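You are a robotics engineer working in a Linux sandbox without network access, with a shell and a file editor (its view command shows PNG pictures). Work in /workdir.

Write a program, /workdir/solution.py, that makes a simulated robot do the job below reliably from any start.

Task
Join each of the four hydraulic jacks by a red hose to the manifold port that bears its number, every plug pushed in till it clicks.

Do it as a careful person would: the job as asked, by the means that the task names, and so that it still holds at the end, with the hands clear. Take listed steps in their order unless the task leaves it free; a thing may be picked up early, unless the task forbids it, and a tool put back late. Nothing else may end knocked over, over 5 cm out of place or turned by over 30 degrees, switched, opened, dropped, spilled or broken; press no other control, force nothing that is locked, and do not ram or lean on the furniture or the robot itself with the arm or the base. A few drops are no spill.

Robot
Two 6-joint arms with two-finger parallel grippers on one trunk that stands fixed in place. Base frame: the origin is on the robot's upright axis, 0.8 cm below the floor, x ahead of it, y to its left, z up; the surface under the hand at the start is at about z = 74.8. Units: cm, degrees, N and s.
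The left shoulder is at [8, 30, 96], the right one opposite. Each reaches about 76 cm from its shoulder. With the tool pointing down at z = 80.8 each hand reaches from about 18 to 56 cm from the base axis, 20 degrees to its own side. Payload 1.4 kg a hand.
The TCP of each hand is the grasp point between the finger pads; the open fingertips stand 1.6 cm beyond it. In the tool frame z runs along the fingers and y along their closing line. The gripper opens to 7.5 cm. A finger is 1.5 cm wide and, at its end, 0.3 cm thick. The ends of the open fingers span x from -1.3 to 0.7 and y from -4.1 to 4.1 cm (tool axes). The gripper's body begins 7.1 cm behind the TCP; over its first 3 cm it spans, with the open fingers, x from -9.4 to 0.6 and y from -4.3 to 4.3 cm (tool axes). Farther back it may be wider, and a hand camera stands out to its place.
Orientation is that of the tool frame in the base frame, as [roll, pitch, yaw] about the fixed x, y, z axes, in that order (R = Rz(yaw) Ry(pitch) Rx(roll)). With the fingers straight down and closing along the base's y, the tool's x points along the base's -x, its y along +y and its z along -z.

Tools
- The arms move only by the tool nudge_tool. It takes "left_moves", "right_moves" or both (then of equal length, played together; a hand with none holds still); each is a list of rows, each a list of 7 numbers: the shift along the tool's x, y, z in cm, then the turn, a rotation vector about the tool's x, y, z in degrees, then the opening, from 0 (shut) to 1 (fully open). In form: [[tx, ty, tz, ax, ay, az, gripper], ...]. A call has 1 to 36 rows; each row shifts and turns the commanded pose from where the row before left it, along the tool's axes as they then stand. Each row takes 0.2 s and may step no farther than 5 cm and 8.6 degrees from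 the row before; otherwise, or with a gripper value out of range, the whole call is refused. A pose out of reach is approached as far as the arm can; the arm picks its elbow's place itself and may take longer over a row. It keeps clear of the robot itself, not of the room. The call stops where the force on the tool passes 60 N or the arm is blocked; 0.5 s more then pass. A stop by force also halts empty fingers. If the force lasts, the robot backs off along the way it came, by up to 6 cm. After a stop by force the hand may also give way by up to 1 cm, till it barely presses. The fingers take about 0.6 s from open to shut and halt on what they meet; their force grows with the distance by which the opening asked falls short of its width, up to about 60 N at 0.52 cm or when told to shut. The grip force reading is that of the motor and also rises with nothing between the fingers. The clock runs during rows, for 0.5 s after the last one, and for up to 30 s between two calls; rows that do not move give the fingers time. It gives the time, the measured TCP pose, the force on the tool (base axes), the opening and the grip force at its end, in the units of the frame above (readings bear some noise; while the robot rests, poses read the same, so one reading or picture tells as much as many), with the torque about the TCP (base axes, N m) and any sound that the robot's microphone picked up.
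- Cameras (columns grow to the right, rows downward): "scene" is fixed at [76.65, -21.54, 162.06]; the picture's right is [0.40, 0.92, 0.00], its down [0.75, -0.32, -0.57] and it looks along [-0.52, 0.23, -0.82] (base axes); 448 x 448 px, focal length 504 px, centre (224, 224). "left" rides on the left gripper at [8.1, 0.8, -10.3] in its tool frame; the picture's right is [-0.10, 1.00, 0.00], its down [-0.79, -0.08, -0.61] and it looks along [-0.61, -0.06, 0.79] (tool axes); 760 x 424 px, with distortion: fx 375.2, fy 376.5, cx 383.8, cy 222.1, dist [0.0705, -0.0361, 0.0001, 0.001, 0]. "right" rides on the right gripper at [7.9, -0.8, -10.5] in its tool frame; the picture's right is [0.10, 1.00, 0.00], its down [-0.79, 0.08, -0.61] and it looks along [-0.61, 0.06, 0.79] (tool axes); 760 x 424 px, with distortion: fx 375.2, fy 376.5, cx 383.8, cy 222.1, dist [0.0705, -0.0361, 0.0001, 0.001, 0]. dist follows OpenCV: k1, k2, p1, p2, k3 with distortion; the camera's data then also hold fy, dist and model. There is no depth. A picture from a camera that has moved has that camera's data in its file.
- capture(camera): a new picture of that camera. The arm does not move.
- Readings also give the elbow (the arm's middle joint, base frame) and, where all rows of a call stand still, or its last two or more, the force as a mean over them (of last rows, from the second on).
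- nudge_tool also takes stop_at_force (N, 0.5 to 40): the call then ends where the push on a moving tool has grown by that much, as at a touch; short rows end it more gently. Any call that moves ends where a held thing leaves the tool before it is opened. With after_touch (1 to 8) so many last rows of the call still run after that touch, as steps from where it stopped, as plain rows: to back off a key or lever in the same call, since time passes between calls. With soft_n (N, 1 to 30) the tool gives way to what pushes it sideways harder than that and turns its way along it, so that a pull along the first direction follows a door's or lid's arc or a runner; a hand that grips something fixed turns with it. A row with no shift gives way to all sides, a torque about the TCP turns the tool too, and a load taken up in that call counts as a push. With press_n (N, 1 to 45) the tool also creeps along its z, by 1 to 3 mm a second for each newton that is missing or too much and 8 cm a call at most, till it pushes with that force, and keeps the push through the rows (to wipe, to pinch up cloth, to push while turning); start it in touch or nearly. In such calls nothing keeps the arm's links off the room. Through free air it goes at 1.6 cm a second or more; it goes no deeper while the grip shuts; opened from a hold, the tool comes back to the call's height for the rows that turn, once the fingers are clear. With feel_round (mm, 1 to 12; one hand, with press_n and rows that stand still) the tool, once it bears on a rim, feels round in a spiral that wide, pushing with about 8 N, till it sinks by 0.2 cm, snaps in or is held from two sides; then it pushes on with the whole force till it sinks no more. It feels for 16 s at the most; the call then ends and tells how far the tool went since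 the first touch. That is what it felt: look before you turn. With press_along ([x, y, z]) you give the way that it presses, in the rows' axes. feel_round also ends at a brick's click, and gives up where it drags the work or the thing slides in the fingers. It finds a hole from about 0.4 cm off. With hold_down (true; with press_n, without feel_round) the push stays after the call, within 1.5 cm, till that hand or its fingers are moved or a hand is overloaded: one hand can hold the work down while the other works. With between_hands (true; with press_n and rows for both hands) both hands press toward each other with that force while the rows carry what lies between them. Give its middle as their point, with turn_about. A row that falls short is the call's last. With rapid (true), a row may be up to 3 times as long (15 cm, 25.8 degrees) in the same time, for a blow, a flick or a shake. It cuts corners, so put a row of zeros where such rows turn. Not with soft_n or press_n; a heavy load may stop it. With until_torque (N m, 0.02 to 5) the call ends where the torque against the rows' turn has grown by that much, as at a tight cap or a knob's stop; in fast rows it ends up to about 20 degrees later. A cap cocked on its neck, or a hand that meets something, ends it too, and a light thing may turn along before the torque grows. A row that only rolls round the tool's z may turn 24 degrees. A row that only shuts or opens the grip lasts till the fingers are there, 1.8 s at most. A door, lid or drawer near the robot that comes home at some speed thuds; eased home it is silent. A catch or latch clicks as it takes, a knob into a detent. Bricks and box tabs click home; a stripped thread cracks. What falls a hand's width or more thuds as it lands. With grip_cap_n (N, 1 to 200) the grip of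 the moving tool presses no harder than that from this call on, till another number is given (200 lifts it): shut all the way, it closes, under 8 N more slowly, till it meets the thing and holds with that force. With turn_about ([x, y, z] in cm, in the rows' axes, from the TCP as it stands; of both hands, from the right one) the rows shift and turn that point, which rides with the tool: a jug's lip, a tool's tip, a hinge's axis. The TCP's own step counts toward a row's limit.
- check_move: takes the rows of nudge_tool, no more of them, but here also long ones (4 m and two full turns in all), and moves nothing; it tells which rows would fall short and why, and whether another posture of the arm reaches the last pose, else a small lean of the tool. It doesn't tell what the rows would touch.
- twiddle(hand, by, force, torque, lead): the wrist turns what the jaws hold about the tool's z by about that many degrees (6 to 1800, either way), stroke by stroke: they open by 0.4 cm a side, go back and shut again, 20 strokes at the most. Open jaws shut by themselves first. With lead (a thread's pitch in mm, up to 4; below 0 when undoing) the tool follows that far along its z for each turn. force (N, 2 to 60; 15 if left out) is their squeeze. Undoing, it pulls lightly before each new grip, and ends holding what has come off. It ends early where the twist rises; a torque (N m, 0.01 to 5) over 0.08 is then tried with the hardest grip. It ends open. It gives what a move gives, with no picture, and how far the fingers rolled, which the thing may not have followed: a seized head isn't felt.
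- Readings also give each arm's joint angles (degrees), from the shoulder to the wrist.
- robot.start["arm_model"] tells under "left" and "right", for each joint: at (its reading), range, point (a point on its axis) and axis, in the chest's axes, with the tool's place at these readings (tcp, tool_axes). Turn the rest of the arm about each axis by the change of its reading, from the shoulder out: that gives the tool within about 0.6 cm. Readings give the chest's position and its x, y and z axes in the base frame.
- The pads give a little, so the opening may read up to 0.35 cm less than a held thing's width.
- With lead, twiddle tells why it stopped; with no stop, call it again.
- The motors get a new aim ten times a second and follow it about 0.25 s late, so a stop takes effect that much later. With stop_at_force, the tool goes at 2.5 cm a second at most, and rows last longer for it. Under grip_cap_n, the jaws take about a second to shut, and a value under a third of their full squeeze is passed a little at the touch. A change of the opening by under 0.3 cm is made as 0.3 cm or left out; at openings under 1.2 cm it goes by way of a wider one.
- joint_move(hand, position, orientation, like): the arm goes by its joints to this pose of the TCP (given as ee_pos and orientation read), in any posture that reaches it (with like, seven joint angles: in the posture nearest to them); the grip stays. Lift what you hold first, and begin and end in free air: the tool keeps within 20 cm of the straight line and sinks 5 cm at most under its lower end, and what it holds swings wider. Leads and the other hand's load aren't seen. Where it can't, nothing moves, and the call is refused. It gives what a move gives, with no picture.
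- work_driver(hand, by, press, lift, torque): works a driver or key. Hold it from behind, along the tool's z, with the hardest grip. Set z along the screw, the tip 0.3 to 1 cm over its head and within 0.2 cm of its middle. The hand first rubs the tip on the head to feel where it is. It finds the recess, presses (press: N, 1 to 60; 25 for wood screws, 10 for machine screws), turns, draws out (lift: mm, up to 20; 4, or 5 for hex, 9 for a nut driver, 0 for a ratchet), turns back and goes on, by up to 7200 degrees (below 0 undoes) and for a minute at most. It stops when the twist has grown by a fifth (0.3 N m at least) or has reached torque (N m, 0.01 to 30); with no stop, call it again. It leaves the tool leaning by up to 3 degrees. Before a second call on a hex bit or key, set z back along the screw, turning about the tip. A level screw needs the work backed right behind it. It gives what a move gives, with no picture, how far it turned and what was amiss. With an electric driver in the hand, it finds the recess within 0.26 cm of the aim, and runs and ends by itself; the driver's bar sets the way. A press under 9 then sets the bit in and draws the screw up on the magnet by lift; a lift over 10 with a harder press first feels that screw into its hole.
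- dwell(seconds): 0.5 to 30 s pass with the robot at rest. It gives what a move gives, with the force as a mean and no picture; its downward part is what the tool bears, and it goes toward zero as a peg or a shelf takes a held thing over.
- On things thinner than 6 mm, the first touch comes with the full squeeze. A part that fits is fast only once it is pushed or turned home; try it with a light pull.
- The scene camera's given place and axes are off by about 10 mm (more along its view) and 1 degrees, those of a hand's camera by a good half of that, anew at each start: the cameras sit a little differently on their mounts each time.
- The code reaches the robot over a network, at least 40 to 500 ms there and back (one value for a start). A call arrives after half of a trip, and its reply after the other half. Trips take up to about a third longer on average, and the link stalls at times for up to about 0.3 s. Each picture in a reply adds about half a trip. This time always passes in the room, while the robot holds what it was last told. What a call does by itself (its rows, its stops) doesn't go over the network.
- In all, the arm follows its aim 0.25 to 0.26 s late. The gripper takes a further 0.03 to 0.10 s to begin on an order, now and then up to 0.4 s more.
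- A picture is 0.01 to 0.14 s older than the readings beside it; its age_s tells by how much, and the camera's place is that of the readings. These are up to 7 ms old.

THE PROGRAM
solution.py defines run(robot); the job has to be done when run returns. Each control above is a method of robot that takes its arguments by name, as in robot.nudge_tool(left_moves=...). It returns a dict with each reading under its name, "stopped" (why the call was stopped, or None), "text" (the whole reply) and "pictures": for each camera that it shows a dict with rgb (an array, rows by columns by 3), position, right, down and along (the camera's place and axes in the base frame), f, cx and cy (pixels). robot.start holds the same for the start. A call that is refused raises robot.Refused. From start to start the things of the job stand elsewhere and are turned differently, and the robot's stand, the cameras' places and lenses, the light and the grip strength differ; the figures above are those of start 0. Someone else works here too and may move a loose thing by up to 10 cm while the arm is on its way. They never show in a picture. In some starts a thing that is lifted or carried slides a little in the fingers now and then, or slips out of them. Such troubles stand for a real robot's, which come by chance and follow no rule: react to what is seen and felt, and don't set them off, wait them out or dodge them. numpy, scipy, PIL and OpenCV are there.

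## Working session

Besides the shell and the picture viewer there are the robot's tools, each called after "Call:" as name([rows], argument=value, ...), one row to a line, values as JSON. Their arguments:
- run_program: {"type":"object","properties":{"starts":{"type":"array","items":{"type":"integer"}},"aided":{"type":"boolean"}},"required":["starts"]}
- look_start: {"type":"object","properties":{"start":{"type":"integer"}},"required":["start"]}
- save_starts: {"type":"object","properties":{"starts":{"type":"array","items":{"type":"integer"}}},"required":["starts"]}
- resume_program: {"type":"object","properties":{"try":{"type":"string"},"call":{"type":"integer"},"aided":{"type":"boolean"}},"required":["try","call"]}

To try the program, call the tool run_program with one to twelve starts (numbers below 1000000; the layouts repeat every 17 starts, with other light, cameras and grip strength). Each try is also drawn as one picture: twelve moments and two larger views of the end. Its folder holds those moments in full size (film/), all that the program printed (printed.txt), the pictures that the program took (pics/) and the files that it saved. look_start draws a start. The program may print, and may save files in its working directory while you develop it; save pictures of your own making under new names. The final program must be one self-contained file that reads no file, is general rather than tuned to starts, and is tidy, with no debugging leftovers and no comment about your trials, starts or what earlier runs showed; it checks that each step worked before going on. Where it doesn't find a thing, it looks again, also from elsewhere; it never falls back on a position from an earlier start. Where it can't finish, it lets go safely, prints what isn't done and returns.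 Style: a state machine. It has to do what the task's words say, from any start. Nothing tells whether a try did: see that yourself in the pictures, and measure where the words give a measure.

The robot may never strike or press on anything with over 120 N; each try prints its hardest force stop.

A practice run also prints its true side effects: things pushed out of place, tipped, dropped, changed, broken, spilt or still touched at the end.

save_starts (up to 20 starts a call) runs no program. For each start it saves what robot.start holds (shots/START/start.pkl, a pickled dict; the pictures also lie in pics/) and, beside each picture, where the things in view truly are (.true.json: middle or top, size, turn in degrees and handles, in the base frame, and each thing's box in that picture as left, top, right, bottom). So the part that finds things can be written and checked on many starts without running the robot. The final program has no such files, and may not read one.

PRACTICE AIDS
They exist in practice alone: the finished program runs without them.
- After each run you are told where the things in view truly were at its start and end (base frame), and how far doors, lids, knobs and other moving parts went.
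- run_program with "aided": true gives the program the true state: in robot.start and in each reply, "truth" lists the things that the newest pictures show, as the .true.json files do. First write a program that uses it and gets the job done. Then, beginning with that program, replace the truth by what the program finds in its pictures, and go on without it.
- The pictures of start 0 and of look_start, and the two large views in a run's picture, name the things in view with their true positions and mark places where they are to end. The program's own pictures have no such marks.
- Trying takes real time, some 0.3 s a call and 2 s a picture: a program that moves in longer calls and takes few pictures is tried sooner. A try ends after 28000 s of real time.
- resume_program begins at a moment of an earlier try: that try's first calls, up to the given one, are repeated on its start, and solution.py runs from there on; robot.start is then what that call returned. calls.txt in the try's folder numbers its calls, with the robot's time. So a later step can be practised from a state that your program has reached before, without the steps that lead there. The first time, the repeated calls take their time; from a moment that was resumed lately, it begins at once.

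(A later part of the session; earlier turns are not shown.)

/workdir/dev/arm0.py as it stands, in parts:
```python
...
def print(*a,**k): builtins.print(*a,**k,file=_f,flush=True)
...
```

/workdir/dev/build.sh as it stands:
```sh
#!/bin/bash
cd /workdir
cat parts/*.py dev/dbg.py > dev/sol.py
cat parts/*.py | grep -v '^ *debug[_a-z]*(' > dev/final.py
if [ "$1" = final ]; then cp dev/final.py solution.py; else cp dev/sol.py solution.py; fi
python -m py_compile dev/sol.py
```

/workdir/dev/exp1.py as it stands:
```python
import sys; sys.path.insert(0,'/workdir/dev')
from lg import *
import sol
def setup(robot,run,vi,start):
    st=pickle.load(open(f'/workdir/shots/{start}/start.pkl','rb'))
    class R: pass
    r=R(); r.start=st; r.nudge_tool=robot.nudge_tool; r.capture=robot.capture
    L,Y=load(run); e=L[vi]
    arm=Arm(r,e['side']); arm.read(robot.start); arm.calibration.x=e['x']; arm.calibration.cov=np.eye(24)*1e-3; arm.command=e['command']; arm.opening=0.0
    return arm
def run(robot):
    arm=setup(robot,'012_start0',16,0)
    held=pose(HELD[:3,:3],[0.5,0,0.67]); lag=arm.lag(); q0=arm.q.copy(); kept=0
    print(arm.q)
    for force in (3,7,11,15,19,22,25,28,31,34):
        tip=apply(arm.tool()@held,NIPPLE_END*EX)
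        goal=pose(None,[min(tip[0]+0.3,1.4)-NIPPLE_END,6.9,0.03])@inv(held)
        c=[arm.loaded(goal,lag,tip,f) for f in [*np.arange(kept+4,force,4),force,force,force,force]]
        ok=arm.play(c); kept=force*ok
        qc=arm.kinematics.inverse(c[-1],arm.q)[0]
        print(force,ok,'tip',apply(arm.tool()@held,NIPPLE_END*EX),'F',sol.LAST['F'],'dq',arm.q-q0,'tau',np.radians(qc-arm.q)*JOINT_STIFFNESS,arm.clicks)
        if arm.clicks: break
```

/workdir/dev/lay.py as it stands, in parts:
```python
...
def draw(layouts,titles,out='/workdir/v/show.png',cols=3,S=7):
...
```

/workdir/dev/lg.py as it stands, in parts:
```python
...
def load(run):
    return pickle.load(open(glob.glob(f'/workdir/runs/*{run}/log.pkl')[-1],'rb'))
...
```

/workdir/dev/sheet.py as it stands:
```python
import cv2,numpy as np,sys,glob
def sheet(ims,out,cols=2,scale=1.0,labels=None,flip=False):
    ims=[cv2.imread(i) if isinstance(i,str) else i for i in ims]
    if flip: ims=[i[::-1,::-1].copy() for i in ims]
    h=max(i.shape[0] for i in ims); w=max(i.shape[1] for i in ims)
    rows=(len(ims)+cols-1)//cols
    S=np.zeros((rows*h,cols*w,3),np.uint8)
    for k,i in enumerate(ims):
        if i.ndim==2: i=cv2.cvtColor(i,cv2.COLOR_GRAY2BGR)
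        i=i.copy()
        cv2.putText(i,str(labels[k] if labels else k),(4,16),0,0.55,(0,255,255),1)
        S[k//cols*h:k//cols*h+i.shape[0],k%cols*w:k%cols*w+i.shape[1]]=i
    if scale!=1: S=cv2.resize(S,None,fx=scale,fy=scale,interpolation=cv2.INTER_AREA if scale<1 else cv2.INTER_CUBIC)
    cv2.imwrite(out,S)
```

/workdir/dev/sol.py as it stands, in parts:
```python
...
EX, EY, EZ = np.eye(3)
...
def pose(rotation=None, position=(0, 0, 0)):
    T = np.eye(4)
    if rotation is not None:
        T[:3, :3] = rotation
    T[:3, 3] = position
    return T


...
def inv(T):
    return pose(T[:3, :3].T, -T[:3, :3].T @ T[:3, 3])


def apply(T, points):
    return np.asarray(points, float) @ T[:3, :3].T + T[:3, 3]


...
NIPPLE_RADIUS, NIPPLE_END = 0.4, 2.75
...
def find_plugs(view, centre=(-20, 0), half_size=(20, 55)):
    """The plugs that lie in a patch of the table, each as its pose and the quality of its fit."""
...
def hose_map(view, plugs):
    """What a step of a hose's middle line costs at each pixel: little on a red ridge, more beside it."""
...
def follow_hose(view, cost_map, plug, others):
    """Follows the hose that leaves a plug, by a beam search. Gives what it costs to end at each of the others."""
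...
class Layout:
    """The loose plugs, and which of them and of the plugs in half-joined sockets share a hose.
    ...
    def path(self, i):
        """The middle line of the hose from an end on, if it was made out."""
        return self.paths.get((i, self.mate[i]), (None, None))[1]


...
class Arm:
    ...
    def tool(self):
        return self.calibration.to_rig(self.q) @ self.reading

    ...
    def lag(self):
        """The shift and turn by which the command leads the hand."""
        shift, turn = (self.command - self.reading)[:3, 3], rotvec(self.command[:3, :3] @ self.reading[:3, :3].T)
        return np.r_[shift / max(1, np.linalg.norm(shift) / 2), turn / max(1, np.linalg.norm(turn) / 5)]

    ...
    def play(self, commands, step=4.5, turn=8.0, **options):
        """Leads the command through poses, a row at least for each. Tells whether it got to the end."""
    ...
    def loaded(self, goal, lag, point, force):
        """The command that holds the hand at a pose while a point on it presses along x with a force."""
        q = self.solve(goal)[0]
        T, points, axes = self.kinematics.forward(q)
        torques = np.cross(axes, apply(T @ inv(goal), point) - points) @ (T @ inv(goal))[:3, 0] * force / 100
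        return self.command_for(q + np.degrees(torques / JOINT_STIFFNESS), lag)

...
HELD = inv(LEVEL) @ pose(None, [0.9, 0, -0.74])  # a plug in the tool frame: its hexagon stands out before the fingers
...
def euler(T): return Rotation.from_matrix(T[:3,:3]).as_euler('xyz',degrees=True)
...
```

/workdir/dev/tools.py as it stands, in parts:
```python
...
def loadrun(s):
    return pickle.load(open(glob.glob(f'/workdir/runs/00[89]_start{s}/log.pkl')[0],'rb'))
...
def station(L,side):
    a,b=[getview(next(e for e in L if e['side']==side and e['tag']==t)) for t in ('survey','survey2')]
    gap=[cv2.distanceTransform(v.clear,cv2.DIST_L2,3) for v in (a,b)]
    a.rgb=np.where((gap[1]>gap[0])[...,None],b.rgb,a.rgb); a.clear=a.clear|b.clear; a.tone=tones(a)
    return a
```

Call:
resume_program(try="012_start0", call=48)

```text
start 0: the program ran to its end; ended at 63 s after 10 calls; force stops 0; side effects: hj hose a is still touched; picture: runs/015_start0/film.png
truly, at the start (base frame, cm): red hydraulic hose middle [30.1, 24.3, 75.4]; hose plug middle [42.0, 24.1, 75.8], turned -74.0 degrees; hose plug middle [40.6, 29.7, 75.8], turned -80.0 degrees; red hydraulic hose middle [34.3, 7.8, 75.4]; hose plug middle [45.2, 3.1, 75.8], turned -99.0 degrees; hose plug middle [46.2, 10.1, 75.8], turned -93.0 degrees; red hydraulic hose middle [28.7, -2.9, 75.5]; hose plug middle [39.4, -0.5, 76.0], turned 112.0 degrees; hose plug middle [39.9, -3.7, 75.8], turned 78.0 degrees; red hydraulic hose middle [29.6, -12.9, 75.9]; hose plug middle [40.6, -13.9, 76.0], turned -105.0 degrees; hose plug middle [38.7, -21.2, 75.8], turned -132.0 degrees; top plate middle [40.5, 41.0, 75.9], turned -88.0 degrees; gear wheel middle [24.8, 46.0, 75.5], turned -68.0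 degrees; candle holder middle [33.5, 56.3, 76.0], turned -88.0 degrees
truly, at the end (base frame, cm): red hydraulic hose middle [30.1, 24.3, 75.4]; hose plug middle [42.0, 24.1, 75.8], turned -74.0 degrees; hose plug middle [40.6, 29.7, 75.8], turned -80.0 degrees; red hydraulic hose middle [35.6, 9.8, 77.1]; hose plug middle [47.3, 8.1, 79.8], turned -89.0 degrees; hose plug middle [46.6, 11.5, 75.8], turned -98.0 degrees; red hydraulic hose middle [28.7, -2.9, 75.5]; hose plug middle [39.4, -0.5, 76.0], turned 112.0 degrees; hose plug middle [39.9, -3.7, 75.8], turned 78.0 degrees; red hydraulic hose middle [29.6, -12.9, 75.9]; hose plug middle [40.6, -13.9, 76.0], turned -105.0 degrees; hose plug middle [38.7, -21.2, 75.8], turned -132.0 degrees; top plate middle [40.5, 41.0, 75.9], turned -88.0 degrees; gear wheel middle [24.8, 46.0, 75.5], turned -68.0 degrees
19 t 56.6 tip [1.73 7.17 0.31] ang [ 0.61 -1.04  0.71] F [-20.9, -0.5, 1.3] dq [-1.1  2.  -3.5 -0.4  1.2 -1.1] 0
["left joints allow a turn about the tool's z of: [150.0, -90.0]"]
23 t 57.8 tip [1.85 7.22 0.34] ang [ 0.61 -1.15  1.  ] F [-25.1, 0.2, -0.5] dq [-1.2  2.2 -3.8 -0.2  1.4 -0.9] 0
["left joints allow a turn about the tool's z of: [150.0, -90.0]", 'stops so far: 1', 'stopped in row 3 (left hand): the arm was blocked (hand on something outside); the commanded pose is now the measured one']
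27 t 59.1 tip [1.1  6.98 0.02] ang [0.04 0.74 0.44] F [-0.3, -0.1, -2.8] dq [-1.1  2.2 -3.7  1.1 -0.2 -0.6] 0
["left joints allow a turn about the tool's z of: [150.0, -80.0]", 'stops so far: 1']
31 t 60.3 tip [ 1.31  7.05 -0.06] ang [1.94 3.07 0.65] F [-17.0, 4.0, 10.0] dq [-1.2  4.5 -8.7  6.8  0.1 -0.7] 0
["left joints allow a turn about the tool's z of: [150.0, -80.0]", 'stops so far: 1']
35 t 61.5 tip [ 1.43  7.15 -0.12] ang [2.66 4.05 1.15] F [-26.6, 6.1, 16.0] dq [ -1.3   5.6 -10.9   9.1   0.3  -0.4] 0
["left joints allow a turn about the tool's z of: [150.0, -80.0]", 'stops so far: 1']
39 t 62.6 tip [ 1.53  7.2  -0.12] ang [3.76 5.55 1.27] F [-28.8, 3.8, 19.4] dq [ -1.4   7.1 -14.2  12.7   0.4  -0.5] 0
```

```bash
cd /workdir && cat > dev/exp2.py <<'EOF'
import sys; sys.path.insert(0,'/workdir/dev')
from exp1 import setup
from lg import *
import sol
def run(robot):
    arm=setup(robot,'012_start0',16,0)
    held=pose(HELD[:3,:3],[0.5,0,0.67]); lag=arm.lag(); q0=arm.q.copy(); kept=0
    def tip(): return apply(arm.tool()@held,NIPPLE_END*EX)
    def goal(): return pose(None,[min(tip()[0]+0.3,1.4)-NIPPLE_END,6.9,0.03])@inv(held)
    def show(*a): print(*a,'t',sol.LAST['clock'],'tip',tip(),'ang',euler(arm.tool()@held),'F',sol.LAST['F'],arm.clicks)
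    def ramp():
        kept=0
        for force in (3,7,11,15,19):
            ok=arm.play([arm.loaded(goal(),lag,tip(),f) for f in [*np.arange(kept+4,force,4),force,force]]); kept=force
        show('19')
    ramp()
    for pat in ([30,19,19],[34,19,19],[38,19,19],[30,30,19,19],[34,34,19,19],[38,38,19,19],[31,43,31,19,19]):
        t=sol.LAST['clock']
        ok=arm.play([arm.loaded(goal(),lag,tip(),f) for f in pat],14.9,25.7,rapid=True)
        show(pat,ok,round(sol.LAST['clock']-t,2))
        if not ok: ramp()
EOF
cp dev/exp2.py solution.py
```

```text
(no output)
```

Call:
resume_program(try="012_start0", call=48)

```text
start 0: the program ran to its end; ended at 90 s after 37 calls; force stops 0; side effects: hj hose a is still touched; picture: runs/016_start0/film.png
truly, at the start (base frame, cm): red hydraulic hose middle [30.1, 24.3, 75.4]; hose plug middle [42.0, 24.1, 75.8], turned -74.0 degrees; hose plug middle [40.6, 29.7, 75.8], turned -80.0 degrees; red hydraulic hose middle [34.3, 7.8, 75.4]; hose plug middle [45.2, 3.1, 75.8], turned -99.0 degrees; hose plug middle [46.2, 10.1, 75.8], turned -93.0 degrees; red hydraulic hose middle [28.7, -2.9, 75.5]; hose plug middle [39.4, -0.5, 76.0], turned 112.0 degrees; hose plug middle [39.9, -3.7, 75.8], turned 78.0 degrees; red hydraulic hose middle [29.6, -12.9, 75.9]; hose plug middle [40.6, -13.9, 76.0], turned -105.0 degrees; hose plug middle [38.7, -21.2, 75.8], turned -132.0 degrees; top plate middle [40.5, 41.0, 75.9], turned -88.0 degrees; gear wheel middle [24.8, 46.0, 75.5], turned -68.0 degrees; candle holder middle [33.5, 56.3, 76.0], turned -88.0 degrees
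truly, at the end (base frame, cm): red hydraulic hose middle [30.1, 24.3, 75.4]; hose plug middle [42.0, 24.1, 75.8], turned -74.0 degrees; hose plug middle [40.6, 29.7, 75.8], turned -80.0 degrees; red hydraulic hose middle [35.6, 9.9, 76.6]; hose plug middle [47.4, 8.2, 79.6], turned -90.0 degrees; hose plug middle [46.6, 11.5, 75.8], turned -98.0 degrees; red hydraulic hose middle [28.7, -2.9, 75.5]; hose plug middle [39.4, -0.5, 76.0], turned 112.0 degrees; hose plug middle [39.9, -3.7, 75.8], turned 78.0 degrees; red hydraulic hose middle [29.6, -12.9, 75.9]; hose plug middle [40.6, -13.9, 76.0], turned -105.0 degrees; hose plug middle [38.7, -21.2, 75.8], turned -132.0 degrees; top plate middle [40.5, 41.0, 75.9], turned -88.0 degrees; gear wheel middle [24.8, 46.0, 75.5], turned -68.0 degrees
19 t 56.6 tip [1.71 7.15 0.34] ang [ 0.35 -0.95  0.76] F [-17.7, -1.8, 1.2] 0
[30, 19, 19] True 1.2 t 57.8 tip [1.72 7.17 0.28] ang [ 0.59 -0.54  0.71] F [-25.8, 2.1, 0.3] 0
[34, 19, 19] True 1.2 t 59.0 tip [1.68 7.14 0.25] ang [1.01 0.56 0.88] F [-22.2, 2.3, 2.9] 0
[38, 19, 19] False 1.3 t 60.3 tip [1.07 6.99 0.04] ang [-0.02  2.75  0.37] F [-1.4, 1.2, -4.6] 0
19 t 65.2 tip [1.75 7.17 0.34] ang [ 0.77 -1.11  0.1 ] F [-21.5, -2.2, -2.6] 0
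[30, 30, 19, 19] False 1.1 t 66.3 tip [1.09 7.   0.02] ang [-0.23  0.67 -0.3 ] F [-1.5, 1.0, -2.8] 0
19 t 71.3 tip [1.75 7.16 0.31] ang [ 0.24 -0.42  0.22] F [-22.9, -0.8, 0.0] 0
[34, 34, 19, 19] False 1.1 t 72.4 tip [1.06 7.   0.01] ang [-0.61  1.45 -0.09] F [-0.8, -1.2, -3.4] 0
19 t 77.3 tip [1.75 7.18 0.3 ] ang [ 0.5  -0.51  0.17] F [-24.5, 0.2, 1.9] 0
[38, 38, 19, 19] False 1.3 t 78.6 tip [1.11 6.98 0.05] ang [-0.7   1.55 -0.14] F [-4.2, -0.5, -1.2] 0
19 t 83.7 tip [1.76 7.18 0.33] ang [ 1.28 -1.29 -0.31] F [-24.8, -1.1, 3.3] 0
[31, 43, 31, 19, 19] False 1.2 t 84.9 tip [0.97 6.98 0.06] ang [-0.35  1.57 -0.44] F [-5.3, 0.6, -2.2] 0
19 t 89.9 tip [1.74 7.15 0.36] ang [ 1.79 -1.47 -0.61] F [-22.1, -0.3, -0.7] 0
```

```bash
cd /workdir && ls -la /tmp/stations.pkl; cat dev/tools.py dev/t_trace2.py | cut -c1-200
```

```text
-rw-r--r-- 1 agent agent 175373892 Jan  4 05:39 /tmp/stations.pkl
import sys,pickle; sys.path.insert(0,'/workdir/dev')
from sol import *
from sheet import sheet
np.set_printoptions(precision=2,suppress=True,linewidth=200)
def getview(e):
    v=View(e['pic']); v.T=e['T']; v.clear=np.unpackbits(e['clear']).reshape(v.clear.shape); v.q=e['q']
    v.tone=tones(v)
    return v
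def euler(T): return Rotation.from_matrix(T[:3,:3]).as_euler('xyz',degrees=True)
def draw(v,T,z=3,w=130,h=130):
    P,Tn=plug_edges(apply(inv(T),v.T[:3,3]))
    c=v.project(T[:3,3]-0.3*T[:3,0]); x0,y0=int(c[0]-w/2),int(c[1]-h/2)
    im=cv2.warpAffine(v.rgb[...,::-1],np.array([[z,0,-z*x0],[0,z,-z*y0]],float),(w*z,h*z),flags=cv2.INTER_CUBIC)
    for p,t in zip(P,Tn):
        a,b=(v.project(apply(T,[p-0.08*t,p+0.08*t]))-[x0,y0])*z
        cv2.line(im,tuple(np.int32(a*16)),tuple(np.int32(b*16)),(0,255,0),1,cv2.LINE_AA,4)
    return im
import glob
def loadrun(s):
    return pickle.load(open(glob.glob(f'/workdir/runs/00[89]_start{s}/log.pkl')[0],'rb'))
def true_plugs(L,side=None):
    """truth plugs in rig frame (approx), with hose index"""
    best=max((e['truth'] for e in L),key=lambda t:sum(x['name']=='hose plug' for x in t))
    x=np.mean([[f for f in L if f['side']==s][-1]['x'][:6] for s in ([side] if side else ('left','right'))],0); B=twist(x)
    out=[];k=-1
    for t in best:
        if t['name']=='red hydraulic hose': k+=1
        if t['name']=='hose plug':
            h=wrap(2*(t['yaw']+90+x[5]))/2; c=apply(B,t['centre']); 
            out.append((pose(rot(EZ*h),[c[0],c[1],-3.8+t['foot_top_z'][1]-min(u['foot_top_z'][1] for u in best if u['name']=='hose plug')]),k,t))
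    return out
def station(L,side):
    a,b=[getview(next(e for e in L if e['side']==side and e['tag']==t)) for t in ('survey','survey2')]
    gap=[cv2.distanceTransform(v.clear,cv2.DIST_L2,3) for v in (a,b)]
    a.rgb=np.where((gap[1]>gap[0])[...,None],b.rgb,a.rgb); a.clear=a.clear|b.clear; a.tone=tones(a)
    return a
from tools import *
D=pickle.load(open('/tmp/stations.pkl','rb'))
ims=[]
def rect(v,img,x0=-42,x1=-2,y0=-30,y1=20,sc=12):
    xs=np.arange(x1,x0,-1/sc); ys=np.arange(y1,y0,-1/sc)
    g=np.stack(np.meshgrid(xs,ys,[-4.35],indexing='ij'),-1)[:,:,0]
    return sample(img,v.project(g)), lambda p: np.c_[(y1-p.imag)*sc,(x1-p.real)*sc]
for s,k in ((15,'right'),(16,'left'),(6,'left')):
    V,F=D[s]; v=V[k]
    P=[T for T,q in distinct([f for kk in V for f in [(f[0],f[1]+(kk==k)) for f in F[kk] if f[1]>0.62]])]
    cm=hose_map(v,P); R=[follow_hose(v,cm,T,P) for T in P]; C=np.array([r[0] for r in R]); C=(C+C.T)/2
    res=sorted((sum(C[p] for p in pr),pr) for pr in pairings(list(range(len(P)))))
    ims.append(np.uint8(255-np.clip(rect(v,cm)[0]*100,0,255)))
    for c,pr in res[:2]:
        im,f=rect(v,v.rgb[...,::-1].copy())
        print(s,c,[(round(C[a,b],1),R[a][1][b] is not None and (len(R[a][1][b])-1)/2) for a,b in pr])
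        for n,(a,b) in enumerate(pr):
            p=R[a][1][b]
            if p is not None: cv2.polylines(im,[np.int32(f(p)*16)],False,[(0,255,0),(255,255,0),(255,0,255),(255,255,255)][n],1,cv2.LINE_AA,4)
        ims.append(im)
sheet(ims,'/workdir/v/show.png',3,0.9)
```

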